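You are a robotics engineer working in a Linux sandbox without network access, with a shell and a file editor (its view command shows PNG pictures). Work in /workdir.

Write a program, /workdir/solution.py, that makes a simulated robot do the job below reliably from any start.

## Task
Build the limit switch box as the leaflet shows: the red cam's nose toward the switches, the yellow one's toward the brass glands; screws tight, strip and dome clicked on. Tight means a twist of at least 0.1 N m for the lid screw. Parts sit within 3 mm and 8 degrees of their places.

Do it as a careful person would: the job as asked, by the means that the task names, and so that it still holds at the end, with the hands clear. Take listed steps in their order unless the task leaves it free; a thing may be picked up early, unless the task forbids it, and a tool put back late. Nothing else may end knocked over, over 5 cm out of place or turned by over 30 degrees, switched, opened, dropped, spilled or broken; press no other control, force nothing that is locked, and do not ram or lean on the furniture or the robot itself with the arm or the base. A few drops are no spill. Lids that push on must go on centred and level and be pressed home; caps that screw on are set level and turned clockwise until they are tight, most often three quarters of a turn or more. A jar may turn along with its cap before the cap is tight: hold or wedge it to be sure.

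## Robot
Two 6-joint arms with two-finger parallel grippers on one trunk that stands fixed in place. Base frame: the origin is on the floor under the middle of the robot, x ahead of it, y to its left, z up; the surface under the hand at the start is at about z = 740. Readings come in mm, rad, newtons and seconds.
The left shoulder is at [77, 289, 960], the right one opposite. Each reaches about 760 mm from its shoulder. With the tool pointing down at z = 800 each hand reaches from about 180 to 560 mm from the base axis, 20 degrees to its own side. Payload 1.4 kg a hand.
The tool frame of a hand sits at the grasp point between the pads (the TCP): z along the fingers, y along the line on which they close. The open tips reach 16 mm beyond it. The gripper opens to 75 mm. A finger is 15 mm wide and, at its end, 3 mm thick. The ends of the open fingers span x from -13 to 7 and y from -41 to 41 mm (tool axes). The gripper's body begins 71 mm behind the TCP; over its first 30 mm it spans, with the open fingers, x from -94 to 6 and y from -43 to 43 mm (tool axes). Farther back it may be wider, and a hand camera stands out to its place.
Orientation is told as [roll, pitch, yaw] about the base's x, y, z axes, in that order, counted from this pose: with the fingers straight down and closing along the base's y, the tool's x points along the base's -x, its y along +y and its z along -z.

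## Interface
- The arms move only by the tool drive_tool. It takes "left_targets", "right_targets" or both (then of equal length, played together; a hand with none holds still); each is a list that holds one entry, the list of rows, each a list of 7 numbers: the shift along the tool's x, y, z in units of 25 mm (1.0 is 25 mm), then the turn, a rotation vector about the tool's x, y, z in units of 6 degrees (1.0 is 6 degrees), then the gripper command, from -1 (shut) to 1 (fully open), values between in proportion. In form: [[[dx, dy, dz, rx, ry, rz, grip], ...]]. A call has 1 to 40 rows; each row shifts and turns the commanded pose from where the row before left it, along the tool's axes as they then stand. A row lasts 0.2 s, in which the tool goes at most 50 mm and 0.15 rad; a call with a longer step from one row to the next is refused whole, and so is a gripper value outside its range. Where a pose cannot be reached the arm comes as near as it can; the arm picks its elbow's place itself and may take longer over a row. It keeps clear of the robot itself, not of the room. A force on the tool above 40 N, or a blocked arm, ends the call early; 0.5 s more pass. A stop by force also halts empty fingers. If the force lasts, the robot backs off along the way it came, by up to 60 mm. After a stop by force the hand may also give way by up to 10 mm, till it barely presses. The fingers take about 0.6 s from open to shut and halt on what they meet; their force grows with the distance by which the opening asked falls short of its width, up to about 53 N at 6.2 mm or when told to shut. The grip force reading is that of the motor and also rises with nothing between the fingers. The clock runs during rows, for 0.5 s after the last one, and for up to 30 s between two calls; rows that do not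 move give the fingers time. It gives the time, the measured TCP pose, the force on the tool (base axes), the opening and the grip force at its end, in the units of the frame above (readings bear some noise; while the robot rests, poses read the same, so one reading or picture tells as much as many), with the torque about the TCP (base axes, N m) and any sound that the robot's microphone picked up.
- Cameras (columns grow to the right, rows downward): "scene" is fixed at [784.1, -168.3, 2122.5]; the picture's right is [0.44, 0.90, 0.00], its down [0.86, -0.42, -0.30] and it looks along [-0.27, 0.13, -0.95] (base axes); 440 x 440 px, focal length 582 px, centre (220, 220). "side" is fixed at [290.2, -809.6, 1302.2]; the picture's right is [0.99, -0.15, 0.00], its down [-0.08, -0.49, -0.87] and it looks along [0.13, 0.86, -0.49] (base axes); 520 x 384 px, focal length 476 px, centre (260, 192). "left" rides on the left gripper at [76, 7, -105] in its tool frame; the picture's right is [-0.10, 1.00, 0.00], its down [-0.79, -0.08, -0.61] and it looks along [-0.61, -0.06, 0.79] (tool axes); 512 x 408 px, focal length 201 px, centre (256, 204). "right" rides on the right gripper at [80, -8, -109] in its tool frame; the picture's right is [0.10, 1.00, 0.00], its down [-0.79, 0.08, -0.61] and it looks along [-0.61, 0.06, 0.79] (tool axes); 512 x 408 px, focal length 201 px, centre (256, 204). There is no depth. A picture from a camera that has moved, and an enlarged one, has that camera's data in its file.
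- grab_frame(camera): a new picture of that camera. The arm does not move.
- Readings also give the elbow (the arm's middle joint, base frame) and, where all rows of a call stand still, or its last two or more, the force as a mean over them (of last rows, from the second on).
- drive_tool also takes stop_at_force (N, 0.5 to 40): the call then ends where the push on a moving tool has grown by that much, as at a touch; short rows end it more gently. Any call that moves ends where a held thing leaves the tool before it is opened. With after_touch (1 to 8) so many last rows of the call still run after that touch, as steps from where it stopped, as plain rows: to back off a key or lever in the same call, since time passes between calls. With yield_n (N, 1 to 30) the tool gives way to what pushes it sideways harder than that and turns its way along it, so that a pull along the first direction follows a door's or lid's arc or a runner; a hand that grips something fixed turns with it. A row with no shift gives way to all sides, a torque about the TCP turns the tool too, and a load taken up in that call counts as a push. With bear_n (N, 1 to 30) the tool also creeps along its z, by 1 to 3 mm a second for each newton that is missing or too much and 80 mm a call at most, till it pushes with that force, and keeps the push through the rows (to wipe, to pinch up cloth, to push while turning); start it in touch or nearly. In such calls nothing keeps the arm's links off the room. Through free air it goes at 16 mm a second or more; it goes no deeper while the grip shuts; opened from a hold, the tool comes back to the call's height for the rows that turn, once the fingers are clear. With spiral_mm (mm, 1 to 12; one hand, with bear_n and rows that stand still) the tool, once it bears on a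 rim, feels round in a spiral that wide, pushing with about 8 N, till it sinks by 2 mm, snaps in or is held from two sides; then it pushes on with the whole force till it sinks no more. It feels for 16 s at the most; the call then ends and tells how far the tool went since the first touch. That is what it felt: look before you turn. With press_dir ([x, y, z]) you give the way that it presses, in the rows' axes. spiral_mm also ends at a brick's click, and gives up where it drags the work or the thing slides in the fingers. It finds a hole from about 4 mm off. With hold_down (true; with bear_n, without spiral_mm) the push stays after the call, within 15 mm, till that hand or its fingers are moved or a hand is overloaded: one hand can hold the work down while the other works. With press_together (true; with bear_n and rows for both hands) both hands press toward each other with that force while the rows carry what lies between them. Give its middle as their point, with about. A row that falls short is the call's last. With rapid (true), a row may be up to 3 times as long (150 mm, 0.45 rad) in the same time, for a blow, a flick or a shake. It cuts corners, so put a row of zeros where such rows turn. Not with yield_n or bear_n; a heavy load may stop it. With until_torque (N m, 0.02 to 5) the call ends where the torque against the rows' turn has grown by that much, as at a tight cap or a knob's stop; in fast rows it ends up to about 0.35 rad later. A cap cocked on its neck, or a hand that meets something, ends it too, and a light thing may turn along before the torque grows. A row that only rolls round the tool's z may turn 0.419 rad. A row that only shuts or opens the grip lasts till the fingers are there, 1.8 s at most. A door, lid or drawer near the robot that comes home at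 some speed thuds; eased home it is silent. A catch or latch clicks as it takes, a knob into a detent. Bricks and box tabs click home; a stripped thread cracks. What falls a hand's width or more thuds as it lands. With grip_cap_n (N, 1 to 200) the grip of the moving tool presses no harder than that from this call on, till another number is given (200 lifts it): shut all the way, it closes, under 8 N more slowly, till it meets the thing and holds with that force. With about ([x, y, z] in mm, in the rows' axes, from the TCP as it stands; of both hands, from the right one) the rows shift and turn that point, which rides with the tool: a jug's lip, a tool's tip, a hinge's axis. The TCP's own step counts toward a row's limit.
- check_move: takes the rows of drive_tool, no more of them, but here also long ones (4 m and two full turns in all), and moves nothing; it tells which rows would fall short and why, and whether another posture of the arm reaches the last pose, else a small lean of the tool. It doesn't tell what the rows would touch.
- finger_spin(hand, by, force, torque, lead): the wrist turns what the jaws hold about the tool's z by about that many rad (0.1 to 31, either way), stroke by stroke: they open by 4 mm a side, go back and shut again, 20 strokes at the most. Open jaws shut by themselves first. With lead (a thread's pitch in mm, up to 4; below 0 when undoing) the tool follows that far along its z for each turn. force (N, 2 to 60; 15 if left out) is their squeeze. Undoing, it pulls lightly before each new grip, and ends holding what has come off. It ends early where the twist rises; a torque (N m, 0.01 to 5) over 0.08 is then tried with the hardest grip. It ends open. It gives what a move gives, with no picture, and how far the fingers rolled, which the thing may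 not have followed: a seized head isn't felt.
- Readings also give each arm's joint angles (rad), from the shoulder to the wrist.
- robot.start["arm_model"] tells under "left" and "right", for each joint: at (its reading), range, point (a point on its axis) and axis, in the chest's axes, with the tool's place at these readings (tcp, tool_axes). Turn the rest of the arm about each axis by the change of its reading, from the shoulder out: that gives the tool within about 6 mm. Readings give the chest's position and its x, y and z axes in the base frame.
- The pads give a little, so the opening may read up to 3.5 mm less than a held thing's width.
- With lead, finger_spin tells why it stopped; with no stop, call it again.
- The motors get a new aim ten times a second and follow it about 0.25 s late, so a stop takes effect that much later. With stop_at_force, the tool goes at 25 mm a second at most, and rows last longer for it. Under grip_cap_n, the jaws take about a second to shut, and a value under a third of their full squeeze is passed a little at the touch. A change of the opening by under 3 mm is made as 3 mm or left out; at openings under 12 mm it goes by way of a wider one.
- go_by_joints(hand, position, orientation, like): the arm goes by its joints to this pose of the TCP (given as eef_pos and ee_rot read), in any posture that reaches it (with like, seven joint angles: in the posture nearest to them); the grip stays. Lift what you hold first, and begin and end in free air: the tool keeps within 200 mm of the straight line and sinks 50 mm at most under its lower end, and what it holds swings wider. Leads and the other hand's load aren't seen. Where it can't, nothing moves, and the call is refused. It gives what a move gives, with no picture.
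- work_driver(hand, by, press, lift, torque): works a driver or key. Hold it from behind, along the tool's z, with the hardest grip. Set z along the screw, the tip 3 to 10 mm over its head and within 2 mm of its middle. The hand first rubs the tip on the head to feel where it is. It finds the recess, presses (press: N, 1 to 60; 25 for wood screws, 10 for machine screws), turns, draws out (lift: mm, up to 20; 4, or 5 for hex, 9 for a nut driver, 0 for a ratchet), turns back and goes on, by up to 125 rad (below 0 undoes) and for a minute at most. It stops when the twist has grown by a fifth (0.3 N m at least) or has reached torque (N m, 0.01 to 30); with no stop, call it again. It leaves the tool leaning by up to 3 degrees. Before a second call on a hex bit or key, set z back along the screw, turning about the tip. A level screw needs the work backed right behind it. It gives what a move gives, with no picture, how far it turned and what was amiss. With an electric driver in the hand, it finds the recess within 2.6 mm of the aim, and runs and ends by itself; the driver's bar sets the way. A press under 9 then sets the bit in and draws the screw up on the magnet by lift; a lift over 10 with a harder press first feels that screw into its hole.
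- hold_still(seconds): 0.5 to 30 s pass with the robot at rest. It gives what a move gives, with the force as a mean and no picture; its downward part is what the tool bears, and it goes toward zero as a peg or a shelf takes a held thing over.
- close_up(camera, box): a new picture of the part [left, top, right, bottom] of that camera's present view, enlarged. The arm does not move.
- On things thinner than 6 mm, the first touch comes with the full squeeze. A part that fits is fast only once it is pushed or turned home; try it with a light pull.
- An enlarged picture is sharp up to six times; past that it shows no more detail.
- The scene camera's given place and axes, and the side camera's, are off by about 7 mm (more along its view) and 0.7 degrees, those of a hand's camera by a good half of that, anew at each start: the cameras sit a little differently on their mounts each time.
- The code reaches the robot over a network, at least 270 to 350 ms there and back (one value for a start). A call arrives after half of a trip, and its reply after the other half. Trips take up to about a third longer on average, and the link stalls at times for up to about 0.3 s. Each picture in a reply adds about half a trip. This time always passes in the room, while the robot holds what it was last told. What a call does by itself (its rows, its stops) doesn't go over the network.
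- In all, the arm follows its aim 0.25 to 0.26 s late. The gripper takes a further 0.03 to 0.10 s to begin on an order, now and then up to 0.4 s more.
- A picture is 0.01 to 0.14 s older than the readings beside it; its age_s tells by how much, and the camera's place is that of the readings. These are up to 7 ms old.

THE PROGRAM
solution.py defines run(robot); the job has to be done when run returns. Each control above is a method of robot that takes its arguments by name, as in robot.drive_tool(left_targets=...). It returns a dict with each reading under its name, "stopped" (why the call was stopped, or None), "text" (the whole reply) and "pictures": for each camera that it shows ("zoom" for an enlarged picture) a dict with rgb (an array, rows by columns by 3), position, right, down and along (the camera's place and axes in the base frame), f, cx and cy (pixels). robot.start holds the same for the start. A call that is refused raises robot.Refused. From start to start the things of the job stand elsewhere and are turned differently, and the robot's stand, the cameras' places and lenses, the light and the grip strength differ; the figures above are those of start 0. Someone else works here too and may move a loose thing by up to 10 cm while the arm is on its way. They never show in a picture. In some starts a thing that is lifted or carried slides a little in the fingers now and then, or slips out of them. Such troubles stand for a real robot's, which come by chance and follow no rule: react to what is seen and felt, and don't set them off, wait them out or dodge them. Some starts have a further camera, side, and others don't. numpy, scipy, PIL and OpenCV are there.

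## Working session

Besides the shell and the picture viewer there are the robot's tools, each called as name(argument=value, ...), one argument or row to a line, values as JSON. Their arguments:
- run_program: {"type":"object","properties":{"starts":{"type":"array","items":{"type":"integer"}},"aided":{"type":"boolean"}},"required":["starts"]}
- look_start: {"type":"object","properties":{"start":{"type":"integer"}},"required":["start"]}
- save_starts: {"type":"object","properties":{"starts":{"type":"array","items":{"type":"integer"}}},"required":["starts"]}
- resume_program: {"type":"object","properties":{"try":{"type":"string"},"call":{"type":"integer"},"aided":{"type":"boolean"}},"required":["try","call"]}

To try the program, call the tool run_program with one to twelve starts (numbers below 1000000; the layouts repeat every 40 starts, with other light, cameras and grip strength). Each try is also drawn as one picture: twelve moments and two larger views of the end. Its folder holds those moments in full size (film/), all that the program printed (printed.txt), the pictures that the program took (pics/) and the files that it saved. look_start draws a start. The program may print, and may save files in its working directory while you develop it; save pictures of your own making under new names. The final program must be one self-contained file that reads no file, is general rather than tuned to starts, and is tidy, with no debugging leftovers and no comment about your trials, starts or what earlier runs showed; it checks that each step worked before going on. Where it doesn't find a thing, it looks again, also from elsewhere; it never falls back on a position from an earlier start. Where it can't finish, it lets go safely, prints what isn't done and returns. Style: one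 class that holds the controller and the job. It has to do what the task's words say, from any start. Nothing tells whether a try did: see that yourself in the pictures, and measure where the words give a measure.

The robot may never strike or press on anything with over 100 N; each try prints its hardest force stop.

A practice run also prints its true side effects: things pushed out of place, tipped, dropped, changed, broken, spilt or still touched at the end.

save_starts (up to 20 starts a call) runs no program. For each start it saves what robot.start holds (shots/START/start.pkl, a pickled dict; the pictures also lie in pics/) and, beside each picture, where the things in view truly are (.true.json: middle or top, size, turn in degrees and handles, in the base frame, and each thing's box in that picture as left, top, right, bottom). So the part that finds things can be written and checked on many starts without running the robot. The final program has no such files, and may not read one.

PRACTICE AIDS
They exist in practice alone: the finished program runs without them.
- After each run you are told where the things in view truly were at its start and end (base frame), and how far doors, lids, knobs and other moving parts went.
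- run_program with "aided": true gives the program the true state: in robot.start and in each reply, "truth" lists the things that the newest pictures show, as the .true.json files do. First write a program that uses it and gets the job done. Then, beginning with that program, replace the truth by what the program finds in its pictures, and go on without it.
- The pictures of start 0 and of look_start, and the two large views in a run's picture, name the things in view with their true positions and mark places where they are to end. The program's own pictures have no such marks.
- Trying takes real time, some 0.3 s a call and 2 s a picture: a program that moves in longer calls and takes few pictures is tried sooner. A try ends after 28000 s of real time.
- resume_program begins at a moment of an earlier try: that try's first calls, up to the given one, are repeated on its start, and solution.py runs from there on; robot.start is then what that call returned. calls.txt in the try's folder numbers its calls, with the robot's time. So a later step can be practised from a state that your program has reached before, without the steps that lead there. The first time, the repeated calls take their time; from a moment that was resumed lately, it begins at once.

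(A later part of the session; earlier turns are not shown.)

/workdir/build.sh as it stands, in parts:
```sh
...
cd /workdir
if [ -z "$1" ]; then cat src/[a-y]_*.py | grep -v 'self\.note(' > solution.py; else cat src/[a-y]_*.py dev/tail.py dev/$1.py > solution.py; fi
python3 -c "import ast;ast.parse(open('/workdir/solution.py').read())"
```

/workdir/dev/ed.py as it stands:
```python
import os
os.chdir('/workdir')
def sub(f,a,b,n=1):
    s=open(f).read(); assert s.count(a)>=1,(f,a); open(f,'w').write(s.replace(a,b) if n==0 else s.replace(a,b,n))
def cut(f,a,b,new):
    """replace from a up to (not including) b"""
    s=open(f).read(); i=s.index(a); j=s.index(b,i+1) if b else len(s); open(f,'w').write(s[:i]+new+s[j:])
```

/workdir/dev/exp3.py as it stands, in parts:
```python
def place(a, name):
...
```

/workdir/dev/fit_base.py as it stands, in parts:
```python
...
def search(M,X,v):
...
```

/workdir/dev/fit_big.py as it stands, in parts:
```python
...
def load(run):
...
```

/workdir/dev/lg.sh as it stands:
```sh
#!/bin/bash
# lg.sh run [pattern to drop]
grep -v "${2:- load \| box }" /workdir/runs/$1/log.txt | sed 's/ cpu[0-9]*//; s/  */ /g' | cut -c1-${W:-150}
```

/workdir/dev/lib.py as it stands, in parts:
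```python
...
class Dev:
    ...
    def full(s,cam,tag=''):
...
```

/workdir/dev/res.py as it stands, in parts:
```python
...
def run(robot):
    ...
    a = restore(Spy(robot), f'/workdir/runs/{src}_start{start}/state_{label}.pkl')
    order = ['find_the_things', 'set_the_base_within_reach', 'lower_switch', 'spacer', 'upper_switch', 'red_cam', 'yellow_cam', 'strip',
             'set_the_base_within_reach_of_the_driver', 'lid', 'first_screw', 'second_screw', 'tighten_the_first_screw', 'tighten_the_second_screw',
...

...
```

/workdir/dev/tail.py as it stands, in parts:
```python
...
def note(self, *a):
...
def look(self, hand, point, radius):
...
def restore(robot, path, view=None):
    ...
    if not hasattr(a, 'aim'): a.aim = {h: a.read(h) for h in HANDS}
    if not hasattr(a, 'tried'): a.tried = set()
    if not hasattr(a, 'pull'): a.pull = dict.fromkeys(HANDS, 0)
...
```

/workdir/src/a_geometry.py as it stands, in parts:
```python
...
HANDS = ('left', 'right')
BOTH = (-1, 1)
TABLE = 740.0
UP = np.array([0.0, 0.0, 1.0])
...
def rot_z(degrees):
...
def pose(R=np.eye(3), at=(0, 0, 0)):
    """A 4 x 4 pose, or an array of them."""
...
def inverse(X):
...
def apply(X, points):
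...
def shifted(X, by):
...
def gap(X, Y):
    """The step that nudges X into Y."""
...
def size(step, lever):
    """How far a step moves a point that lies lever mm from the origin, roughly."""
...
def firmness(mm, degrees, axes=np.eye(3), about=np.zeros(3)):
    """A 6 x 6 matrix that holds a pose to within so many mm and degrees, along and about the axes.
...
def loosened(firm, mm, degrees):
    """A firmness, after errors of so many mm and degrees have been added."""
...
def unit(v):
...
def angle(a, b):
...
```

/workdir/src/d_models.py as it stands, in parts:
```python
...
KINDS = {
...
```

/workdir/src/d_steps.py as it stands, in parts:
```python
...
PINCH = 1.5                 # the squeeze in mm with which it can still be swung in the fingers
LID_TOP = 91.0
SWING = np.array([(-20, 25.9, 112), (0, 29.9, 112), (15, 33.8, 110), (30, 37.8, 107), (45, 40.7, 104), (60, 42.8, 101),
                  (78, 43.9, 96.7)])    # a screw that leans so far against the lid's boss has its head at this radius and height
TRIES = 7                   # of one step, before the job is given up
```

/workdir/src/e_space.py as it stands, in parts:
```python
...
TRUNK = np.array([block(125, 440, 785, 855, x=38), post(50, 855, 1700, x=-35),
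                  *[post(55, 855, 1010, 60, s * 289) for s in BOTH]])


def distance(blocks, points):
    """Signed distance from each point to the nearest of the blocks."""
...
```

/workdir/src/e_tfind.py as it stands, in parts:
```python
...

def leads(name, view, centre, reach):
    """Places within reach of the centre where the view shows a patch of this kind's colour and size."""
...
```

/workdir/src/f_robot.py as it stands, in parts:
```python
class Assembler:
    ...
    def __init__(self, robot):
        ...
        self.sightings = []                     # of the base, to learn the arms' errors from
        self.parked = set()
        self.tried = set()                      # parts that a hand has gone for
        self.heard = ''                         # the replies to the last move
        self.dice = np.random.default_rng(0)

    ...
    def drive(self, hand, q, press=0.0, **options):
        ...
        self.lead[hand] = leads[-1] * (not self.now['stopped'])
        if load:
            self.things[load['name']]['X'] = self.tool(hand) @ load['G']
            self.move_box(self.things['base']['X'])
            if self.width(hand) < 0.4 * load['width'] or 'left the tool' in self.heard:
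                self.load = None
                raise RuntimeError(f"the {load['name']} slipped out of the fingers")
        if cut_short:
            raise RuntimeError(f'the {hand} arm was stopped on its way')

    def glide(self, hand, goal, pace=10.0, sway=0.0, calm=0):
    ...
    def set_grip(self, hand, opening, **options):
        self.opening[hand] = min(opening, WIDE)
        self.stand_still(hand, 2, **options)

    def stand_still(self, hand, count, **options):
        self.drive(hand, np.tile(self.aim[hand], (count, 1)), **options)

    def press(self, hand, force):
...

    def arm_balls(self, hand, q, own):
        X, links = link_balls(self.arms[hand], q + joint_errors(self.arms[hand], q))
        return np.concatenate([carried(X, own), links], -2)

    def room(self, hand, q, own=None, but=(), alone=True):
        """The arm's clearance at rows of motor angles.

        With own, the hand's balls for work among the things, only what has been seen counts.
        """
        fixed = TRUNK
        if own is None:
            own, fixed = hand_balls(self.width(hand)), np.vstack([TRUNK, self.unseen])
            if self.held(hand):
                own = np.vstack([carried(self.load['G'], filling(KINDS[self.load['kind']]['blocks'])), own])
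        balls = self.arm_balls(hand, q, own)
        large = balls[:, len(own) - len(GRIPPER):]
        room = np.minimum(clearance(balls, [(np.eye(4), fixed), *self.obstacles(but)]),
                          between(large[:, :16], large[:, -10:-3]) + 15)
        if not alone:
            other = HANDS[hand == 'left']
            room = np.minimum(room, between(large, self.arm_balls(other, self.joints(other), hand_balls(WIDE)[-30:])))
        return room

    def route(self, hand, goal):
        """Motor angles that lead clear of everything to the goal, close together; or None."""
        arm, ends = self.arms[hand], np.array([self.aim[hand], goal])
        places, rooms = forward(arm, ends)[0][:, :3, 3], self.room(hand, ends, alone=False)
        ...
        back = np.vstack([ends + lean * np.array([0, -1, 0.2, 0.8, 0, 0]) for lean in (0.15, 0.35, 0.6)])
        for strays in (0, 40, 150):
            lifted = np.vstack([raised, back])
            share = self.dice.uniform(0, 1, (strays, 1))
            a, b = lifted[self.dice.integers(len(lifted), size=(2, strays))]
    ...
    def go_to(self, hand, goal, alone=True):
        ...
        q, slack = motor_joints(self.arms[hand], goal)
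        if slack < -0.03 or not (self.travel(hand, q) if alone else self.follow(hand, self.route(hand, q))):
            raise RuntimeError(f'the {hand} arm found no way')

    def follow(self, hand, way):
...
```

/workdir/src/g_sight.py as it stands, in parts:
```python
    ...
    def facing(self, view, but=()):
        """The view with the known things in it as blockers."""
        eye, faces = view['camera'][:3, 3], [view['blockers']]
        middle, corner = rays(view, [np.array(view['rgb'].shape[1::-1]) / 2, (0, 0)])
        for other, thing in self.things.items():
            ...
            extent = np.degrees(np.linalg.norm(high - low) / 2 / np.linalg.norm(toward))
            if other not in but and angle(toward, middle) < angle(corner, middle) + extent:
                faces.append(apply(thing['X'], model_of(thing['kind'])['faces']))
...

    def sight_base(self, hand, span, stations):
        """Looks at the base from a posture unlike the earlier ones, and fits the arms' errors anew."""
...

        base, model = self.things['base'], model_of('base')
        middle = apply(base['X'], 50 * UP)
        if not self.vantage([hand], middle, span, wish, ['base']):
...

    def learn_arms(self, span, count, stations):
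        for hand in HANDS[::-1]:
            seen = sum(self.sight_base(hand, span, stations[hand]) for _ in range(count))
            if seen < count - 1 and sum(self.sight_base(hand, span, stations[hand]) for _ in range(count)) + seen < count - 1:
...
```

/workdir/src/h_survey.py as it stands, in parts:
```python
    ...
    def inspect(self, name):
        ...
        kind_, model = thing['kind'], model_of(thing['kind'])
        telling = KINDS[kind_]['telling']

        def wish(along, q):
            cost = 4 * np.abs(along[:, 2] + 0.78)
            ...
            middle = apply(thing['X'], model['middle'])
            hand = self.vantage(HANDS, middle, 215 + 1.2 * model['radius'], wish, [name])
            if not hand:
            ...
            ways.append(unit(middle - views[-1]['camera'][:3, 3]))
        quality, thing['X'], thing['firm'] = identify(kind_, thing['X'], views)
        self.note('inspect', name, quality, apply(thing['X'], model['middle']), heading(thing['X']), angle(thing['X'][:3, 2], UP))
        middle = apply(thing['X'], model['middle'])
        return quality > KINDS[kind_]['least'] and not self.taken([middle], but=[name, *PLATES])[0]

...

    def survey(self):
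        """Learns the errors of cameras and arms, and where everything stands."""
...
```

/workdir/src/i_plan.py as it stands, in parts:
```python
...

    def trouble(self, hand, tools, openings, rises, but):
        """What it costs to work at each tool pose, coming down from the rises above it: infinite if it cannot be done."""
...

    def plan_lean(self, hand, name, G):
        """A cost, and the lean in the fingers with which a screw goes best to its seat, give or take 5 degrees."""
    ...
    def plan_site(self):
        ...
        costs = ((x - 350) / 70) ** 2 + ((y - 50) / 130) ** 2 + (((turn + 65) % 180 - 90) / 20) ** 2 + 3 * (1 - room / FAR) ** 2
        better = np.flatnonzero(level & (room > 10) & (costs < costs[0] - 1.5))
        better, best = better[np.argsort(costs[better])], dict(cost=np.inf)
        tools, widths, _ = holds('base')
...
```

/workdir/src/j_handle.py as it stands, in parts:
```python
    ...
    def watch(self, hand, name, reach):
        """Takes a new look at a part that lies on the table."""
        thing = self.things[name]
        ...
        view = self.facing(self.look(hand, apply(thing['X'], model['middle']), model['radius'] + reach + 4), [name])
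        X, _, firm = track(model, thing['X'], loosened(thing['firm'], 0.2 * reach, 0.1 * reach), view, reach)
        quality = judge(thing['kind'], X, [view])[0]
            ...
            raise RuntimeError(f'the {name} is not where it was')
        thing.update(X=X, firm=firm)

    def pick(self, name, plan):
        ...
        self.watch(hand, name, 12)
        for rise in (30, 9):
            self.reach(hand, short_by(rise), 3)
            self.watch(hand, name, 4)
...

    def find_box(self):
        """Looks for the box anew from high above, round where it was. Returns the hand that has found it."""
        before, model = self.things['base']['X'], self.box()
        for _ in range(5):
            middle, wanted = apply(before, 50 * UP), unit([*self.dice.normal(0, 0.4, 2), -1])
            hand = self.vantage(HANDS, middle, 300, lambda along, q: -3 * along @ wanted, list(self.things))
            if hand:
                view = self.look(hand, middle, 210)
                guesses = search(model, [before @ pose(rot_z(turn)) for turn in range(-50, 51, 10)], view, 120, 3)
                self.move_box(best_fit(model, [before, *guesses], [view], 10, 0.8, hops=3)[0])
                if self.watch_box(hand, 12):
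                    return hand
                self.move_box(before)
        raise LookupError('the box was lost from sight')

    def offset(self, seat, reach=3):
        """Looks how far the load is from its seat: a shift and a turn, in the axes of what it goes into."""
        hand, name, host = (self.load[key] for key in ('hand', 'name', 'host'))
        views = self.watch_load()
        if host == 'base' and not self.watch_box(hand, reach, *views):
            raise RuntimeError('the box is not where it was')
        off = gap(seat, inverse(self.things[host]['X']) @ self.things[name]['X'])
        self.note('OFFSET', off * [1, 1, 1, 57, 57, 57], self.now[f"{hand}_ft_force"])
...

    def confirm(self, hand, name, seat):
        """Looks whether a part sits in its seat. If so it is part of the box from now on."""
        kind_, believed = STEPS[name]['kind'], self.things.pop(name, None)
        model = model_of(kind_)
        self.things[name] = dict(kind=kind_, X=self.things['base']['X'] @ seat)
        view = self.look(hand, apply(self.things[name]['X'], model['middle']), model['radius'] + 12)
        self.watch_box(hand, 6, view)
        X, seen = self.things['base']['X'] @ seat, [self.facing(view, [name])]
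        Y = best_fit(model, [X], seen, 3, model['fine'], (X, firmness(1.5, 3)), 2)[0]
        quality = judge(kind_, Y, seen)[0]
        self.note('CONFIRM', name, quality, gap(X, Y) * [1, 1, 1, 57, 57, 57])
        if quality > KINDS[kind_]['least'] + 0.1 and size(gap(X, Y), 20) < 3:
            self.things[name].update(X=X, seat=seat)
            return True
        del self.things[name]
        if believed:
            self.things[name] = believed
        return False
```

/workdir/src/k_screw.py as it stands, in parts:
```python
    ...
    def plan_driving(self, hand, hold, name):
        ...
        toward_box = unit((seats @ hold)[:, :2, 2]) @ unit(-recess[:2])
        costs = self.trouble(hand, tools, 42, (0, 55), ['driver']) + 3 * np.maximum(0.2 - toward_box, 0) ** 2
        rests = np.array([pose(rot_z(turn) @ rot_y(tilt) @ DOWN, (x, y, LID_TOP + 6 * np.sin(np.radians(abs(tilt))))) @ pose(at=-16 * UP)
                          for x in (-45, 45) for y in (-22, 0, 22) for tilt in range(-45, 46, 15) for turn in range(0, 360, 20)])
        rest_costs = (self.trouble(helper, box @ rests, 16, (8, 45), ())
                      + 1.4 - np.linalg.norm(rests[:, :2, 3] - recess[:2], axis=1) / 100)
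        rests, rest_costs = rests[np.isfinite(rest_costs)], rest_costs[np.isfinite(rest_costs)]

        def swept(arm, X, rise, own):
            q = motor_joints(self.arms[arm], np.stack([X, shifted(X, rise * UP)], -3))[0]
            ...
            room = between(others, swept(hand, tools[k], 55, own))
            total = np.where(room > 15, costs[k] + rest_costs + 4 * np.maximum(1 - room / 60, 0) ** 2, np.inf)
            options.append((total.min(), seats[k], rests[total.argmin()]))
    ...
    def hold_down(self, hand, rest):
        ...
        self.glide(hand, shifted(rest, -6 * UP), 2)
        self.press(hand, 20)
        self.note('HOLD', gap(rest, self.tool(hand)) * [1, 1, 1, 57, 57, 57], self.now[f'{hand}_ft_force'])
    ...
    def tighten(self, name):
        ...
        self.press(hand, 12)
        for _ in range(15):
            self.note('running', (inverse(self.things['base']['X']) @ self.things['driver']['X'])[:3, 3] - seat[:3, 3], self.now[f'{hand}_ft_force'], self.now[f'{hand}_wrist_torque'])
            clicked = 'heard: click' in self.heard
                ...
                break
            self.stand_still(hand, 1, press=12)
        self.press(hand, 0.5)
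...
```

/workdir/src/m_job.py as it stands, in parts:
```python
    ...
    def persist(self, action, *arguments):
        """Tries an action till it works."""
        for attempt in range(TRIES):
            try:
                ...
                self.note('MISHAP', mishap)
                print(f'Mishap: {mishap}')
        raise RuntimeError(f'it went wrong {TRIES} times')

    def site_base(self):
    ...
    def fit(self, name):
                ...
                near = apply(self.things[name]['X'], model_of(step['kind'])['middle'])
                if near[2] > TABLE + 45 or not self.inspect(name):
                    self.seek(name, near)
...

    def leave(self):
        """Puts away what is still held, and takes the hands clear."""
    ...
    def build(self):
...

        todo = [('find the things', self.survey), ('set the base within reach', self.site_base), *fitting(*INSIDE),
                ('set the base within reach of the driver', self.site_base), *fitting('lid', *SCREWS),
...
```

```bash
cd /workdir; grep -H "slipped" runs/*/log.txt | cut -c1-140; echo; for s in 41 42 43 44 47 48 50 52 53 54; do echo "== $s"; grep -E "MISHAP" runs/035_start$s/log.txt | sed 's/ cpu[0-9]*//; s/MISHAP //' | head -8 | tr '\n' ';' | cut -c1-520; echo; grep -A3 -i "side effect" runs/035_start$s/*.txt | head -3 | cut -c1-200; done; ls runs/035_start41
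```

```text
runs/031_start0/log.txt:[257 562s cpu35] MISHAP the base slipped out of the fingers
runs/031_start0/log.txt:[354 766s cpu40] MISHAP the base slipped out of the fingers
runs/035_start41/log.txt:[175 409s cpu35] MISHAP the base slipped out of the fingers
runs/035_start44/log.txt:[799 1668s cpu93] MISHAP the second screw slipped out of the fingers
runs/035_start50/log.txt:[206 480s cpu35] MISHAP the lower switch slipped out of the fingers

== 41
[175 409s] the base slipped out of the fingers;

== 42

== 43
[173 405s] the lower switch is not where it was;[225 506s] no grip reaches the spacer;[234 530s] no grip reaches the spacer;[512 1091s] the right arm was stopped on its way;[673 1408s] the first screw did not find its guides;[831 1740s] the right arm was stopped on its way;[882 1848s] the right arm was stopped on its way;[934 1961s] the right arm was stopped on its way;

== 44
[537 1130s] the lid is not seen in its seat;[557 1177s] the right arm was stopped on its way;[609 1291s] the left hand did not get where it should;[749 1553s] the first screw is not seen in its seat;[769 1599s] the right arm was stopped on its way;[799 1668s] the second screw slipped out of the fingers;[826 1722s] the right arm was stopped on its way;[921 1920s] the right arm was stopped on its way;

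== 47
[31 57s] no way to park the right arm;[32 62s] no way to park the right arm;

== 48
[429 892s] no grip reaches the strip;[437 914s] no grip reaches the strip;[445 939s] no grip reaches the strip;[453 965s] no grip reaches the strip;[461 992s] no grip reaches the strip;[469 1016s] no grip reaches the strip;[477 1040s] no grip reaches the strip;

== 50
[206 480s] the lower switch slipped out of the fingers;[528 1084s] the first screw sits badly in the fingers;[639 1285s] the first screw is not seen in its seat;

== 52
[564 1176s] the left arm was stopped on its way;[617 1299s] the left arm was stopped on its way;[750 1563s] the left arm was stopped on its way;[901 1855s] the first screw did not come tight;[945 1957s] the right arm was stopped on its way;[960 1999s] the right arm was stopped on its way;[975 2049s] the right arm was stopped on its way;[990 2092s] the right arm was stopped on its way;

== 53
[557 1207s] the left arm was stopped on its way;[627 1346s] the left arm found no way;[739 1588s] the second screw is not seen in its seat;[811 1740s] the first screw did not come tight;[826 1784s] the right arm was stopped on its way;[841 1831s] the right arm was stopped on its way;[855 1875s] the right arm was stopped on its way;[870 1931s] the right arm was stopped on its way;

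== 54
[239 515s] the left arm was stopped on its way;[431 873s] the strip is not where it was;[452 916s] the strip is not where it was;[473 958s] the strip is not where it was;[494 1003s] the strip is not where it was;[515 1042s] the strip is not where it was;[536 1084s] the strip is not where it was;[557 1126s] the strip is not where it was;

calls.txt
film
film.png
log.txt
pics
printed.txt
solution.py
state_find_the_things.pkl
views
```

```bash
cd /workdir; for s in 43 44 50 52 53 54; do echo "== $s"; grep -E "SLID| grip " runs/035_start$s/log.txt | sed 's/ cpu[0-9]*//' | python3 -c "
import sys,re,numpy as np
cur=''
for l in sys.stdin:
    if ' grip ' in l: cur=l.split(' grip ')[1][:12]
    else:
        v=np.array(re.findall(r'-?\d+\.?\d*',l.split('SLID')[1]),float)
        if np.linalg.norm(v[:3])>2.5 or np.linalg.norm(v[3:])>5: print('  ',l.split(']')[0],cur,v)
"; done; W=220 dev/lg.sh 035_start44 | sed -n '/^\[78[0-9] /,/^\[826/p' | head -30
```

```text
== 43
   [908 1901s second screw [ 0.38  0.19 -0.28 -0.1  -6.72 -0.37]
== 44
   [1011 2187s driver 41.7  [-3.65 -0.85 14.13  0.68 -2.53  0.48]
== 50
   [349 752s yellow cam 2 [-2.54  0.04 -0.85 -0.08 -0.33  0.01]
   [437 920s lid 53.5 55  [ 3.33  0.05  1.23 -0.1   0.3  -0.34]
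== 52
   [790 1640s second screw [ 5.75 -0.16  2.61  0.35 17.89  0.02]
   [852 1765s driver 41.9  [ 1.8   0.39 -2.29 -0.27  1.26 -0.1 ]
   [1046 2266s driver 41.9  [-0.23 -0.22  6.09 -0.07 -0.5  -0.36]
== 53
   [498 1078s lid 53.0 55  [ 1.27 -0.09  4.55 -1.09 -0.54 -3.97]
   [780 1689s driver 41.8  [ 2.2  -1.86 -1.18  0.1   1.28 -0.93]
   [885 1969s driver 41.8  [ 2.71  1.55 15.5  -1.88 -3.95 -1.7 ]
   [903 2006s driver 41.8  [1.59 0.03 3.99 1.87 1.55 2.81]
== 54
[783 1630s] inspect second screw 0.8 [482.25 -81.96 743.55] -160.35 79.35
[783 1630s] PLAN second screw right 7.69 True 11.0 12.0
[786 1640s] watch second screw 0.81 0.13 [ 0.68 -1.6 -0.34]
[789 1647s] watch second screw 0.86 0.33 [-0.6 1.22 -0.51]
[791 1652s] watch second screw 0.9 1.23 [-0.54 0.13 0.36]
 [793] drive_tool {'grip_cap_n': 200} None 
[793 1657s] grip second screw 10.1 11.0 8.0 [ 0.24 -0.54 -0.83]
[795 1660s] sag [-1.18 -0.45 -5.84 -0.2 0.5 0.06] [0.0, -0.6, -0.6]
 [799] drive_tool {} stopped in row 5 (right hand): the held thing left the tool; the commanded pose is now the measured one stopped in row 5 (right hand): the held thing left the tool; the commanded pose is now the meas
[799 1668s] MISHAP the second screw slipped out of the fingers
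[811 1688s] CONFIRM second screw 0.48 [ 0.2 1.89 0.08 -1.11 -3.38 0.08]
[813 1695s] candidates screw [(0.65, array([ 365., -336.])), (0.35, array([ 297., -391.])), (0.11, array([ 482., -198.])), (0.09, array([ 292., -300.])), (0.05, array([ 404., -402.]))]
[817 1702s] inspect second screw 0.9 [ 364.73 -332.64 751.43] -76.22 78.48
[817 1702s] PLAN second screw right 3.12 False 11.0 75.0
[820 1708s] watch second screw 0.92 1.17 [ 0.56 -0.51 -1.69]
[822 1712s] watch second screw 0.98 0.51 [-0.39 -0.18 0.43]
[824 1716s] watch second screw 0.98 0.24 [-0.34 -0.32 0.56]
 [826] drive_tool {'grip_cap_n': 200} stopped in row 2 (right hand): the held thing left the tool; the commanded pose is now the measured one stopped in row 2 (right hand): the held thing left the tool; the commanded pos
[826 1722s] MISHAP the right arm was stopped on its way
```

```bash
cd /workdir
cat > dev/e_tmp.py <<'E'
from ed import *
f='src/f_robot.py'
sub(f,"""        self.heard = ''                         # the replies to the last move
""","""        self.mishaps = []                       # hands, and the poses at which they ran into trouble
        self.heard = ''                         # the replies to the last move
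""")
sub(f,"""        if load:
            self.things[load['name']]['X'] = self.tool(hand) @ load['G']
            self.move_box(self.things['base']['X'])
            if self.width(hand) < 0.4 * load['width'] or 'left the tool' in self.heard:
                self.load = None
                raise RuntimeError(f"the {load['name']} slipped out of the fingers")
        if cut_short:
            raise RuntimeError(f'the {hand} arm was stopped on its way')
""","""        emptied = 'left the tool' in self.heard
        if load:
            self.things[load['name']]['X'] = self.tool(hand) @ load['G']
            self.move_box(self.things['base']['X'])
            if emptied or self.width(hand) < 0.4 * load['width']:
                self.load = None
                raise RuntimeError(f"the {load['name']} slipped out of the fingers")
        if cut_short and not (emptied and np.abs(self.aim[hand] - q[-1]).max() < 0.04):
            raise RuntimeError(f'the {hand} arm was stopped on its way')
""")
sub(f,"""        self.stand_still(hand, 2, **options)

""","""        self.stand_still(hand, 2, **options)
        if self.now['stopped']:
            self.stand_still(hand, 3)

""")
cut(f,"    def arm_balls(","    def route(",'''    def arm_balls(self, hand, q, own):
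        """Balls round hand and arm at these motor angles: as they truly lie, and as the robot's own guard takes them to lie."""
        X, links = link_balls(self.arms[hand], np.array([q + joint_errors(self.arms[hand], q), q]))
        return np.concatenate([carried(X, own), links], -2)

    def room(self, hand, q, own=None, but=(), alone=True):
        """The arm's clearance at rows of motor angles.

        With own, the hand's balls for work among the things, only what has been seen counts.
        """
        fixed = TRUNK
        if own is None:
            own, fixed = hand_balls(self.width(hand)), np.vstack([TRUNK, self.unseen])
            if self.held(hand):
                own = np.vstack([carried(self.load['G'], filling(KINDS[self.load['kind']]['blocks'])), own])
        balls = self.arm_balls(hand, q, own)
        large = balls[..., len(own) - len(GRIPPER):, :]
        rooms = [clearance(balls[0], [(np.eye(4), fixed), *self.obstacles(but)]), clearance(balls[1], [(np.eye(4), GUARDED)], 0),
                 between(large[0, :, :16], large[0, :, -10:-3]) + 15]
        if not alone:
            other = HANDS[hand == 'left']
            others = self.arm_balls(other, self.joints(other)[None], hand_balls(WIDE)[-30:])
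            rooms += [*(between(large, others) - [[0], [GUARD]])]
        return np.min(rooms, 0)

''')
sub(f,"""        for strays in (0, 40, 150):
            lifted = np.vstack([raised, back])
""","""        folded = np.array([(turn, lean, 1.5 - 0.5 * lean, 1.2 - 0.5 * lean, 0, end[5] / 2) for end in ends
                           for turn in np.linspace(*ends[:, 0], 3) for lean in (0, -0.3)])
        for strays in (0, 40, 150, 250):
            lifted = np.vstack([raised, back, folded[:strays]])
""")
sub(f,"""        if slack < -0.03 or not (self.travel(hand, q) if alone else self.follow(hand, self.route(hand, q))):
""","""        if slack < -0.03 or not (self.travel(hand, q) if alone else self.follow(hand, self.route(hand, q))):
            self.mishaps.append((hand, goal))
""")
f='src/e_space.py'
sub(f,"""                  *[post(55, 855, 1010, 60, s * 289) for s in BOTH]])
""","""                  *[post(55, 855, 1010, 60, s * 289) for s in BOTH]])
GUARD = 7.0     # how far the robot's own guard keeps an arm from the rest of the robot
GUARDED = TRUNK + GUARD * np.array([0, 0, 0, 0, 0, 1, 1])
""")
f='src/g_sight.py'
sub(f,"""        eye, faces = view['camera'][:3, 3], [view['blockers']]
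""","""        eye, faces = view['camera'][:3, 3], [view['blockers'], prism(rect(125, 440, 38), 785, 855)['faces']]
""")
sub(f,"if other not in but and angle(","if other not in (*but, *PLATES) and angle(")
E
cd dev && python3 e_tmp.py; cd ..; W=200 dev/lg.sh 035_start47 | tail -12; cat runs/035_start47/printed.txt | tail -5; W=200 dev/lg.sh 035_start41 ' load ' | tail -22; tail -3 runs/035_start41/printed.txt
```

```text
[28 52s] misses [0.68 0.86 0.75 0.73 0.7 0.12] [1.15 1.49 1.32 1.76 1.02 0.18]
[31 57s] sight right 0.67 0.55 [1.88 3.15 0.23 0.01 0.01 0. ]
[31 57s] misses [0.78 1.1 0.77 0.72 0.83 0.29] [1.92 1.55 1.33 1.89 2.06 0.61]
[31 57s] MISHAP no way to park the right arm
[32 62s] MISHAP no way to park the right arm
[40 82s] fingers left 0.56 [-0.02 0.04 0.03 0. -0. 0. ]
[47 94s] fingers right 0.55 [-0.01 -0.01 -0.02 0. -0. -0. ]
[51 102s] candidates base [(-0.48, array([427., 268.])), (-0.54, array([518., 298.]))]
[55 108s] candidates base [(0.26, array([ 206., -103.])), (0.06, array([216., 67.])), (-0.46, array([428., 278.])), (-0.58, array([518., 298.]))]
[59 119s] candidates base [(0.47, array([ 528., -363.])), (-0.43, array([ 377., -343.]))]
[59 119s] large base 0.49 [ 525.54 -362.36 750.35] 85.77
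[64 134s] candidates base [(-0.34, array([437., 287.])), (-0.39, array([638., 267.])), (-0.54, array([538., 247.]))]
Mishap: no way to park the right arm
Mishap: no way to park the right arm
Stopped, as the base was not found. Not done: find the things; set the base within reach; fit the lower switch; fit the spacer; fit the upper switch; fit the red cam; fit the yellow cam; fit the strip; set the base within reach of the driver; fit the lid; fit the first screw; fit the second screw; tighten the first screw; tighten the second screw; put the driver back; fit the drum; fit the dome
[148 339s] candidates yellow cam [(1.41, array([501., 258.])), (0.99, array([501., 248.]))]
[152 351s] inspect yellow cam 1.14 [504.64 252.84 745.68] -60.3 0.18
[152 351s] candidates spacer [(1.02, array([350., 114.])), (0.91, array([358., 119.])), (0.31, array([463., 448.])), (0.22, array([317., 239.])), (0.21, array([ 369., -264.]))]
[156 363s] inspect spacer 0.95 [351.51 113.38 742.5 ] 92.16 0.76
[156 363s] candidates screw [(0.8, array([256., 36.])), (0.63, array([319., 32.])), (0.41, array([ 368., -263.])), (0.41, array([318., 240.])), (0.41, array([359., -66.]))]
[160 372s] inspect first screw 0.78 [250.61 38.65 744. ] 23.79 78.53
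[160 372s] candidates screw [(0.63, array([319., 32.])), (0.41, array([ 368., -263.])), (0.41, array([318., 240.])), (0.41, array([359., -66.])), (0.4, array([463., 446.]))]
[164 382s] inspect second screw 0.88 [316.7 29.4 744.06] 35.56 78.92
[164 382s] STATE find_the_things
[164 382s] SITE 4.5 2.14 [454.7 26.53] 175.96 [440. 60.] -155.0
[167 389s] watch base 0.98 0.32 [-0.38 0.69 -0.42]
[169 394s] watch base 0.99 0.1 [0.32 0.43 0.09]
[171 398s] watch base 1.0 0.11 [ 0.26 0.25 -0.07]
 [173] drive_tool {'grip_cap_n': 200} None 
[173 404s] grip base 7.9 8 50.0 [ 0.1 0.1 -0.96]
 [175] drive_tool {} stopped in row 4 (left hand): the held thing left the tool; the commanded pose is now the measured one stopped in row 4 (left hand): the held thing left the tool; the commanded po
[175 409s] MISHAP the base slipped out of the fingers
[182 420s] box 0.22 [ 0.29 0.67 2.89 -0.57 0.81 1.31] [0.52 0.25 0.46]
[185 424s] box 0.23 [ 2.1 -1.26 2.06 -0.02 -0.23 0.68] [0.52 0.25 0.33]
[188 427s] box 0.19 [ 0.5 0.33 -4.96 0.55 -0.45 -0.43] [0.3 0.36 0.7 ]
[191 430s] box 0.22 [ 1.08 -0.84 0.02 -0.26 -1.28 -1.78] [0.48 0.31 0.42]
[194 433s] box 0.21 [-1.15 3.52 6.65 0.82 0.11 -0.85] [0.66 0.26 0.39]
Mishap: the base slipped out of the fingers
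Stopped, as the box was lost from sight. Not done: set the base within reach; fit the lower switch; fit the spacer; fit the upper switch; fit the red cam; fit the yellow cam; fit the strip; set the base within reach of the driver; fit the lid; fit the first screw; fit the second screw; tighten the first screw; tighten the second screw; put the driver back; fit the drum; fit the dome
```

```bash
cd /workdir; cat > dev/e_tmp.py <<'E'
from ed import *
f='src/i_plan.py'
cut(f,"    def trouble(","    def plan_lean(",'''    def trouble(self, hand, tools, openings, rises, but, press=0):
        """What it costs to work at each tool pose, coming down from the rises above it: infinite if it cannot be done."""
        arm = self.arms[hand]
        room, slack = np.full(len(tools), FAR), np.where(tools[:, 2, 2] < -0.4, 1.0, 0.0)
        openings = np.broadcast_to(np.round(openings), len(tools))
        for rise in rises:
            left = np.flatnonzero((room > 0.7) & (slack > 0.05))
            q, spare = motor_joints(arm, shifted(tools[left], rise * way_out(tools[left])))
            if press and rise == rises[0]:
                aim = q - press * wind_up(arm, q)
                guard = clearance(self.arm_balls(hand, aim, hand_balls(20))[1], [(np.eye(4), GUARDED)], 0)
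                spare = np.where(guard > 0, np.minimum(spare, joint_room(arm, aim) + 0.04), 0)
            slack[left] = np.minimum(slack[left], spare)
            for opening in set(openings[left]):
                these = (openings[left] == opening) & (spare > 0.05)
                if these.any():
                    gaps = self.room(hand, q[these], hand_balls(opening), but)
                    room[left[these]] = np.minimum(room[left[these]], gaps)
        cost = 1.5 * np.maximum(1 - room / 7, 0) ** 2 + 25 * np.maximum(0.3 - slack, 0) ** 2 + 2 * (1 + tools[:, 2, 2])
        for off in (tools - tool for which, tool in self.mishaps if which == hand):
            cost += 2 * np.exp(-(off[:, :2, 3] ** 2).sum(1) / 60 ** 2 - (off[:, :3, :3] ** 2).sum((1, 2)) / 0.6 ** 2)
        return np.where((room > 0.7) & (slack > 0.05), cost, np.inf)

    def blindness(self, hand, tools, costs, point, but):
        """The costs of these tool poses, raised where the point is hidden from the hand's camera."""
        index = np.flatnonzero(np.isfinite(costs))
        sight = point + ((tools[index] @ self.mount[hand])[:, None, :3, 3] - point) * np.geomspace(0.05, 1, 22)[:, None]
        room = clearance(np.concatenate([sight, 0 * sight[..., :1]], -1), [(np.eye(4), TRUNK), *self.obstacles(but)], 0)
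        return costs + np.bincount(index, np.clip(1.5 - 0.5 * room, 0, 3), len(costs))

    def pick_costs(self, hand, name, X, index):
        """For these holds of a part at X: the cost of picking it up, and its twin pose that allows this."""
        kind_ = self.things[name]['kind']
        tools, widths, costs = (column[index] for column in holds(kind_))
        twins = X @ KINDS[kind_]['twins']
        at = (twins[:, None] @ tools).reshape(-1, 4, 4)
        cost = self.trouble(hand, at, np.tile(np.minimum(widths + 11, WIDE), len(twins)), (0, HOVER, 10, 30), [name])
        cost = self.blindness(hand, shifted(at, 20 * UP), cost, apply(X, model_of(kind_)['middle']), [name, *PLATES])
        cost = cost.reshape(len(twins), -1)
        return cost.min(0) + costs, twins[cost.argmin(0)]

    def seat_costs(self, hand, name, tools, widths):
        """For these holds of a part: the cost of bringing it to its seat, and the twin seat that allows this."""
        step, box = STEPS[name], self.things['base']['X']
        seats = step['seat'] @ KINDS[step['kind']]['twins']
        at = (box @ seats[:, None] @ tools).reshape(-1, 4, 4)
        level = np.abs(at[:, 2, 1]) < 0.1
        cost = np.full(len(at), np.inf)
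        cost[level] = self.trouble(hand, at[level], np.tile(widths + 7, len(seats))[level],
                                   (0, step['clear'] + 30, 8, 20, 40), [name], 20 * step['click'])
        if name in SCREWS:
            mouth = apply(box @ step['seat'], step['entry'] * UP)
            cost = self.blindness(hand, shifted(at, step['entry'] * UP), cost, mouth, [name])
        eye_level = at[:, 2, :3] @ unit(self.mount[hand][:3, 3] - 12 * UP)
        cost = (cost + 8 * step['click'] * (1 + at[:, 2, 2]) + 10 * np.maximum(0.65 - eye_level, 0) ** 2).reshape(len(seats), -1)
        return cost.min(0), seats[cost.argmin(0)]

''')
sub(f,"""        better = np.flatnonzero(level & (room > 10) & (costs < costs[0] - 1.5))
""","""        better = np.flatnonzero(level & (room > 10) & (costs < costs[0] - 1.5 + 10 * (angle(X[:3, 2], UP) > 2.5)))
""")

f='src/e_tfind.py'
sub(f,"def leads(name",'''def unspun(name, X, like):
    """A round thing's pose X, spun about its own axis till it is turned most like the rotation like."""
    return pose(swing(like[:3, 2], X[:3, 2]) @ like[:3, :3], X[:3, 3]) if len(KINDS[name]['twins']) > 4 else X


def leads(name''')

f='src/h_survey.py'
sub(f,"""        quality, thing['X'], thing['firm'] = identify(kind_, thing['X'], views)
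""","""        quality, X, thing['firm'] = identify(kind_, thing['X'], views)
        thing['X'] = unspun(kind_, X, rot_z(np.degrees(np.arctan2(X[1, 2], X[0, 2]))))
""")
sub(f,"not self.taken([middle], but=[name, *PLATES])[0]","not self.taken([middle], but=[name, *PLATES, *beneath])[0]")
sub(f,"""        telling = KINDS[kind_]['telling']
""","""        telling = KINDS[kind_]['telling']
        beneath = self.fitted() if thing['X'][2, 3] > TABLE + 35 else []
""")
sub(f,"215 + 1.2 * model['radius'], wish, [name])","215 + 1.2 * model['radius'], wish, [name, *beneath])")
cut(f,"    def survey(self):",None,'''    def locate_base(self):
        """Learns how the cameras sit, finds the base, and roughly learns the errors of the arms on it."""
        for hand in HANDS:
            self.park(hand)
        for hand in HANDS if 'base' not in self.things else ():
            if not any(self.measure_fingers(hand) for _ in range(3)):
                raise LookupError(f'the {hand} camera does not show its fingers')
        if 'base' not in self.things and not any(
                self.find_large('base', self.scan([(x, y + shift, 790) for y in (-130, 130)], 400, 240))
                for x, shift in ((450, 0), (380, 60), (500, -200), (500, 200))):
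            raise LookupError('the base was not found')
        self.learn_arms(380, 4)

    def locate_tall_things(self):
        """Finds the driver and the leaflet, so that the arms may come nearer to the table and be known better."""
        cells = []
        for slope in (-0.6, -0.7, -0.5):
            cells += self.scan([(660, y, 860) for y in (330, 80, -200)], 430, 300, slope)
            if (STOOD in self.things or self.find_large(STOOD, cells)) & (
                    'leaflet' in self.things or self.find_flat('leaflet', cells)):
                break
        else:
            raise LookupError('the driver or the leaflet was not found')
        self.unseen = LOW_THINGS
        self.learn_arms(260, 3)
        if not any(self.inspect(STOOD) for _ in range(3)):
            raise LookupError('the driver was not found')
        X = self.things.pop(STOOD)['X']
        self.things.update(stand=dict(kind='stand', X=X), driver=dict(kind='driver', X=X @ IN_STAND, firm=firmness(3, 2)))
        if self.things['base']['lead'] < 0:
            self.things['base']['X'] = self.things['base']['X'] @ pose(rot_z(180))

    def locate_parts(self):
        cells = self.scan_table()
        for plate in PLATES:
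            if plate not in self.things:
                self.find_flat(plate, cells)
        for name in sorted(STEPS, key=lambda name: -model_of(STEPS[name]['kind'])['radius']):
            self.find(name, cells)
        for name in STEPS:
            if name not in self.things:
                self.seek(name)
''')
f='src/g_sight.py'
sub(f,"def sight_base(self, hand, span, stations):","def sight_base(self, hand, span):")
sub(f,"        base, model = self.things['base'], model_of('base')\n","        base, model, stations = self.things['base'], model_of('base'), self.stations[hand]\n")
sub(f,"def learn_arms(self, span, count, stations):","def learn_arms(self, span, count):")
sub(f,", stations[hand]) for",") for",0)
f='src/f_robot.py'
sub(f,"        self.parked = set()\n","        self.stations = {hand: [PARKED] for hand in HANDS}      # the postures of these sightings\n        self.parked = set()\n")

f='src/j_handle.py'
sub(f,"""        X, _, firm = track(model, thing['X'], loosened(""","""        if in_sight(view, apply(thing['X'], model['point'][::len(model['point']) // 60])).mean() < 0.3:
            return
        X, _, firm = track(model, thing['X'], loosened(""")
sub(f,"        thing.update(X=X, firm=firm)\n","        thing.update(X=unspun(thing['kind'], X, thing['X']), firm=firm)\n")
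sub(f,'"""Takes a new look at a part that lies on the table."""','"""Takes a new look at a part that lies on the table, unless it is hidden."""')
sub(f,"""        for rise in (30, 9):
            self.reach""","""        if self.room(hand, motor_joints(self.arms[hand], short_by(6)[None])[0], GRIPPER, [name])[0] < -2:
            raise RuntimeError(f'there is no room for this grip on the {name}')
        for rise in (30, 9):
            self.reach""")
cut(f,"    def find_box(self):","    def offset(",'''    def find_box(self):
        """Looks for the box anew from high above, round where it was. Returns the hand that has found it."""
        def standing(X, place):
            return pose(rot_z(heading(X)), [*place[:2], TABLE])

        before, model = standing(self.things['base']['X'], self.things['base']['X'][:, 3]), self.box()
        for attempt in range(6):
            self.move_box(before)
            middle, wanted = apply(before, 50 * UP), unit([*self.dice.normal(0, 0.4, 2), -1])
            hand = self.vantage(HANDS, middle, 300 + 15 * attempt, lambda along, q: -3 * along @ wanted, list(self.things))
            if hand:
                view, most = self.look(hand, middle, 210 + 20 * attempt), 50 if attempt < 2 else 180
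                guesses = search(model, [before @ pose(rot_z(turn)) for turn in range(-most, most, 10)], view, 120 + 20 * attempt, 4)
                guesses = [standing(X, on_level(view, project(view, apply(X, 50 * UP)), TABLE + 50)) for X in guesses]
                X = best_fit(model, [before, *guesses], [view], 10, 0.8, (before, firmness([200, 200, 5], [4, 4, 360])), 3)[0]
                self.move_box(X)
                if self.watch_box(hand, 12):
                    return hand
        self.move_box(before)
        raise LookupError('the box was lost from sight')

''')
cut(f,"    def confirm(self",None,'''    def confirm(self, hand, name, seat):
        """Looks whether a part sits in its seat, if need be from other sides. If so it is part of the box from now on."""
        kind_, model = STEPS[name]['kind'], model_of(STEPS[name]['kind'])
        for attempt in range(3):
            middle, wanted = apply(self.things['base']['X'] @ seat, model['middle']), unit([*self.dice.normal(0, 0.8, 2), -1])
            if attempt:
                hand = self.vantage(HANDS, middle + 8 * UP, 200 + model['radius'], lambda along, q: -3 * along @ wanted,
                                    [name, *(set(self.fitted()) - {'lid'})]) or hand
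            view = self.look(hand, middle, model['radius'] + 12)
            self.watch_box(hand, 6, view)
            X, seen = self.things['base']['X'] @ seat, [self.facing(view, [name])]
            Y = best_fit(model, [X], seen, 3, model['fine'], (X, firmness(1.5, 3)), 2)[0]
            quality = judge(kind_, Y, seen)[0]
            self.note('CONFIRM', name, quality, gap(X, Y) * [1, 1, 1, 57, 57, 57])
            if quality > KINDS[kind_]['least'] + 0.1 and size(gap(X, Y), 20) < 2.8 + 0.012 * model['radius']:
                self.things[name].update(X=X, seat=seat)
                return True
        return False
''')

f='src/k_screw.py'
sub(f,"self.trouble(hand, tools, 42, (0, 55), ['driver']) +","self.trouble(hand, tools, 42, (-8, 55), ['driver'], 14) +")
sub(f,"self.trouble(helper, box @ rests, 16, (8, 45), ())","self.trouble(helper, box @ rests, 16, (8, 45), (), HOLD_DOWN + 4)")
cut(f,"        def swept(arm","            total = np.where(room > 15",'''        def swept(arm, X, rise, press, own):
            """Balls round the arm above X, at X, and at the aim with which it presses there."""
            high, low = motor_joints(self.arms[arm], np.array([shifted(X, rise * UP), X]))[0]
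            true, guarded = self.arm_balls(arm, np.stack([high, low, low - press * wind_up(self.arms[arm], low)], 1), own)
            return np.array([true[:, [0, 1, 1]], guarded]).reshape(2, len(X), 3 * len(own) + 30, 4)

        others, options = swept(helper, box @ rests, 45, HOLD_DOWN, hand_balls(16)[-36:]), []
        own = np.vstack([carried(inverse(hold), filling(KINDS['driver']['blocks'][:2])), hand_balls(42)[-36:]])
        for k in np.flatnonzero(np.isfinite(costs) & (len(rests) > 0)):
            room = between(others, swept(hand, tools[k:k + 1], 55, 14, own)).min(0)
''')
sub(f,"self.press(hand, 20)","self.press(hand, HOLD_DOWN)")
sub(f,"        for _ in range(15):\n","        for force in np.linspace(12.5, 21, 18):\n")
sub(f,"self.stand_still(hand, 1, press=12)","self.stand_still(hand, 1, press=force)")
sub(f,"rests, rest_costs = rests[np.isfinite(rest_costs)], rest_costs[np.isfinite(rest_costs)]",
 "index = np.argsort(rest_costs + self.dice.uniform(0, 3, len(rests)))[:min(np.isfinite(rest_costs).sum(), 90)]\n        rests, rest_costs = rests[index], rest_costs[index]")
sub('src/d_steps.py',"LID_TOP = 91.0\n","LID_TOP = 91.0\nHOLD_DOWN = 20.0            # the push on the lid that keeps the box from turning with the driver\n")

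f='src/m_job.py'
sub(f,"""                print(f'Mishap: {mishap}')
""","""                print(f'Mishap: {mishap}')
                self.mishaps += [(hand, self.tool(hand)) for hand in HANDS if hand not in self.parked]
""")
sub(f,'''        """Tries an action till it works."""
''','''        """Tries an action till it works, each time in a somewhat different way."""
        self.mishaps = []
''')
sub(f,"if near[2] > TABLE + 45 or not self.inspect(name):","if not self.inspect(name):")
cut(f,"        for _ in range(5):\n            if np.isfinite(cost) and","    def leave(",'''        springs = dict.fromkeys(BOTH, 7.0)      # by how many degrees it falls short on either side
        for stroke in range(6):
            costs, seats = self.seat_costs(hand, name, inverse(self.load['G'])[None], np.array([self.load['width']]))
            if costs[0] < cost + 0.3 + 0.6 * stroke:
                self.set_grip(hand, 0, grip_cap_n=200)
                self.note('firm', self.width(hand), self.now[f'{hand}_grip_force'], cost, costs[0])
                return seats[0]
            if np.isfinite(cost):
                side = 1 if lean > leaning(self.load['G']) else -1
                self.swing_screw(lean + side * springs[side])
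                springs[side] = np.clip(springs[side] + side * (lean - leaning(self.load['G'])), 0, 20)
        raise RuntimeError(f'the {name} sits badly in the fingers')

''')
sub(f,"[('find the things', self.survey), ('set the base within reach', self.site_base), *fitting(*INSIDE),",
"""[('find the base', self.locate_base), ('find the driver', self.locate_tall_things),
                ('find the parts', self.locate_parts), ('set the base within reach', self.site_base), *fitting(*INSIDE),""")
sub('src/d_steps.py',"SWING = np.array([(-20, 25.9, 112), (0, 29.9, 112), (15, 33.8, 110), (30, 37.8, 107), (45, 40.7, 104), (60, 42.8, 101),\n                  (78, 43.9, 96.7)])    # a screw that leans so far against the lid's boss has its head at this radius and height",
"# A screw that leans so far against the lid's boss has its head at this radius and height.\nSWING = np.array([(-35, 22.8, 112), (-20, 25.9, 112), (0, 29.9, 112), (15, 33.8, 110), (30, 37.8, 107), (45, 40.7, 104),\n                  (60, 42.8, 101), (78, 43.9, 96.7)])")
sub('dev/res.py',"'find_the_things',","'find_the_base', 'find_the_driver', 'find_the_parts',")
sub('dev/tail.py',"    if not hasattr(a, 'tried')","    a.mishaps = []\n    if not hasattr(a, 'tried')")
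E
cd dev && python3 e_tmp.py; cd ..; ./build.sh full; grep -n "CONFIRM" runs/035_start*/log.txt | sed 's/runs.035_//; s/log.txt:[0-9]*:\[[^]]*\]//; s/  */ /g' | cut -c1-100 | awk '{print}' | sort -k3,4 | head -70
```

```text
start43/ CONFIRM first screw 1.03 [ 0.18 -0.55 0.18 0.57 -0.06 -0.01]
start44/ CONFIRM first screw 0.59 [-0.69 -0.86 -0.16 -1.55 3.49 -0.18]
start44/ CONFIRM first screw 1.1 [ 0.65 -0.49 0.54 0.27 -0.66 0.24]
start50/ CONFIRM first screw 0.0 [0. 0. 0. 0. 0. 0.]
start50/ CONFIRM first screw 0.36 [-0.62 0.72 -0.15 -0.86 -0.49 0.05]
start52/ CONFIRM first screw 0.85 [-0.26 -0.22 0.63 0.04 -0.09 -0.02]
start52/ CONFIRM first screw 1.1 [ 0.18 -0.4 0.62 -0.56 -0.65 -0.32]
start53/ CONFIRM first screw 0.82 [ 0.61 -0.18 0.7 -0.71 0.49 0.23]
start44/ CONFIRM lid 0.87 [-0.6 -0.92 -2.65 1.73 -0.81 0.55]
start52/ CONFIRM lid 0.89 [ 0.29 -0.09 -1.99 0. 0.26 -0.14]
start44/ CONFIRM lid 0.92 [ 0.71 -0.12 -3.35 -0.51 0.84 0.1 ]
start50/ CONFIRM lid 0.94 [-0.13 0.71 -2.22 -0.48 -0.35 -0.23]
start53/ CONFIRM lid 0.98 [-0.11 0.41 -1.96 -0.73 0.57 -0.08]
start43/ CONFIRM lid 1.06 [-0.07 0.29 -2.48 0.09 -0.09 -0.2 ]
start43/ CONFIRM lower switch 1.23 [-0.18 0.18 0.03 0.15 -0.36 0.22]
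start44/ CONFIRM lower switch 1.21 [ 0.42 -0.26 -0.12 -0.17 -0.12 0.27]
start48/ CONFIRM lower switch 1.24 [ 0.54 0.19 -0.31 -0.21 0.18 0.12]
start50/ CONFIRM lower switch 1.17 [ 0.45 0.86 0.66 0.07 0.24 -0.96]
start52/ CONFIRM lower switch 1.17 [-0.01 -0.41 0.08 0.05 -0.41 -0.19]
start53/ CONFIRM lower switch 1.22 [ 0.5 -0.23 -0.01 -0.07 0.12 0.25]
start54/ CONFIRM lower switch 1.16 [-0.3 -0.51 0.3 0.21 -0.45 0.11]
start43/ CONFIRM red cam 1.09 [-0.19 0.2 -0.09 -0.11 -0.12 0.05]
start44/ CONFIRM red cam 1.03 [ 0.06 0.42 0.1 0.09 -0.19 -0.76]
start48/ CONFIRM red cam 1.11 [-0.03 -0.04 0.58 0.32 -0.21 -0.15]
start50/ CONFIRM red cam 1.13 [ 0.25 0.15 0.21 0.25 -0.28 0.28]
start52/ CONFIRM red cam 1.13 [-0.32 -0.27 1.43 0.37 -0.21 0.49]
start53/ CONFIRM red cam 1.05 [-0.25 0.03 0.39 -0.14 -0.25 0.14]
start54/ CONFIRM red cam 1.1 [-0.23 -0.4 0.59 0.11 -0.11 0.32]
start44/ CONFIRM second screw 0.48 [ 0.2 1.89 0.08 -1.11 -3.38 0.08]
start44/ CONFIRM second screw 1.11 [ 0.38 -0.32 0.14 -0.25 -0.72 -0.1 ]
start52/ CONFIRM second screw 1.11 [-0.11 -0.51 0.39 0.6 -0.26 0.12]
start53/ CONFIRM second screw 0.73 [-1.14 -0. 0.53 -0.87 2.2 0.17]
start53/ CONFIRM second screw 1.05 [-0.11 0.42 0.95 -0.29 -0.54 -0.3 ]
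start48/ CONFIRM spacer 1.03 [ 0.91 0.08 0.95 -0.64 0.31 0.83]
start50/ CONFIRM spacer 1.06 [-0.33 -0.77 0.88 -0.04 -0.04 0.15]
start52/ CONFIRM spacer 1.06 [-0.35 -0.44 0.62 -0.11 -0.15 -0.05]
start44/ CONFIRM spacer 1.07 [-0.36 -0.04 1.16 -0.29 -1.11 0.14]
start53/ CONFIRM spacer 1.08 [-0.4 0.17 1.16 -0.2 -1.16 -0.34]
start43/ CONFIRM spacer 1.09 [-0.3 -0.05 1.37 1.44 -0.18 0.22]
start54/ CONFIRM spacer 1.09 [-0.37 -0.5 0.39 0.19 0.11 -0.48]
start53/ CONFIRM strip 1.08 [-0.06 0.02 0.5 -0.17 0.77 0.07]
start44/ CONFIRM strip 1.09 [-0.15 0.13 1.31 -0.12 0.17 -0.16]
start52/ CONFIRM strip 1.1 [-0.33 -0.29 0.76 -0.23 0.28 -0.11]
start43/ CONFIRM strip 1.11 [ 0.12 0.09 0.61 0.36 -0.98 -0. ]
start50/ CONFIRM strip 1.11 [ 0.09 0.01 0.45 0.02 -0.16 0.24]
start43/ CONFIRM upper switch 1.22 [-0.2 0.33 -0.11 0.12 -0.48 0.11]
start44/ CONFIRM upper switch 1.22 [0.23 0.46 0.26 0.27 0.44 0.01]
start48/ CONFIRM upper switch 1.23 [ 0.59 0.23 -0.02 0. 0.29 0.31]
start50/ CONFIRM upper switch 1.2 [ 0.09 0.45 0.33 -0.23 0.05 0.11]
start52/ CONFIRM upper switch 1.17 [-0.08 -0.09 0.31 0.01 -0.26 -0.98]
start53/ CONFIRM upper switch 1.23 [ 0.47 0.32 0.02 -0.13 0.32 -0.2 ]
start54/ CONFIRM upper switch 1.17 [-0.55 0.31 0.84 -0.15 -0.37 -0.13]
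start43/ CONFIRM yellow cam 1.2 [-0.08 -0.06 0.4 0.4 0.24 0.8 ]
start44/ CONFIRM yellow cam 1.08 [ 0.16 -0.26 1.29 -0.4 -0.23 -0.5 ]
start48/ CONFIRM yellow cam 1.15 [ 0.75 0.02 1.26 0.16 -0.41 -0.44]
start50/ CONFIRM yellow cam 1.16 [ 0.18 -0.58 0.71 0.02 0.03 -0.2 ]
start52/ CONFIRM yellow cam 1.14 [-1.31 -0.7 1.68 -0.26 0.08 0.26]
start53/ CONFIRM yellow cam 1.18 [ 0.29 0.32 1.27 0.4 -0.26 -0.22]
start54/ CONFIRM yellow cam 1.15 [-0.06 0.43 1.03 0.08 -0.21 0.42]
```

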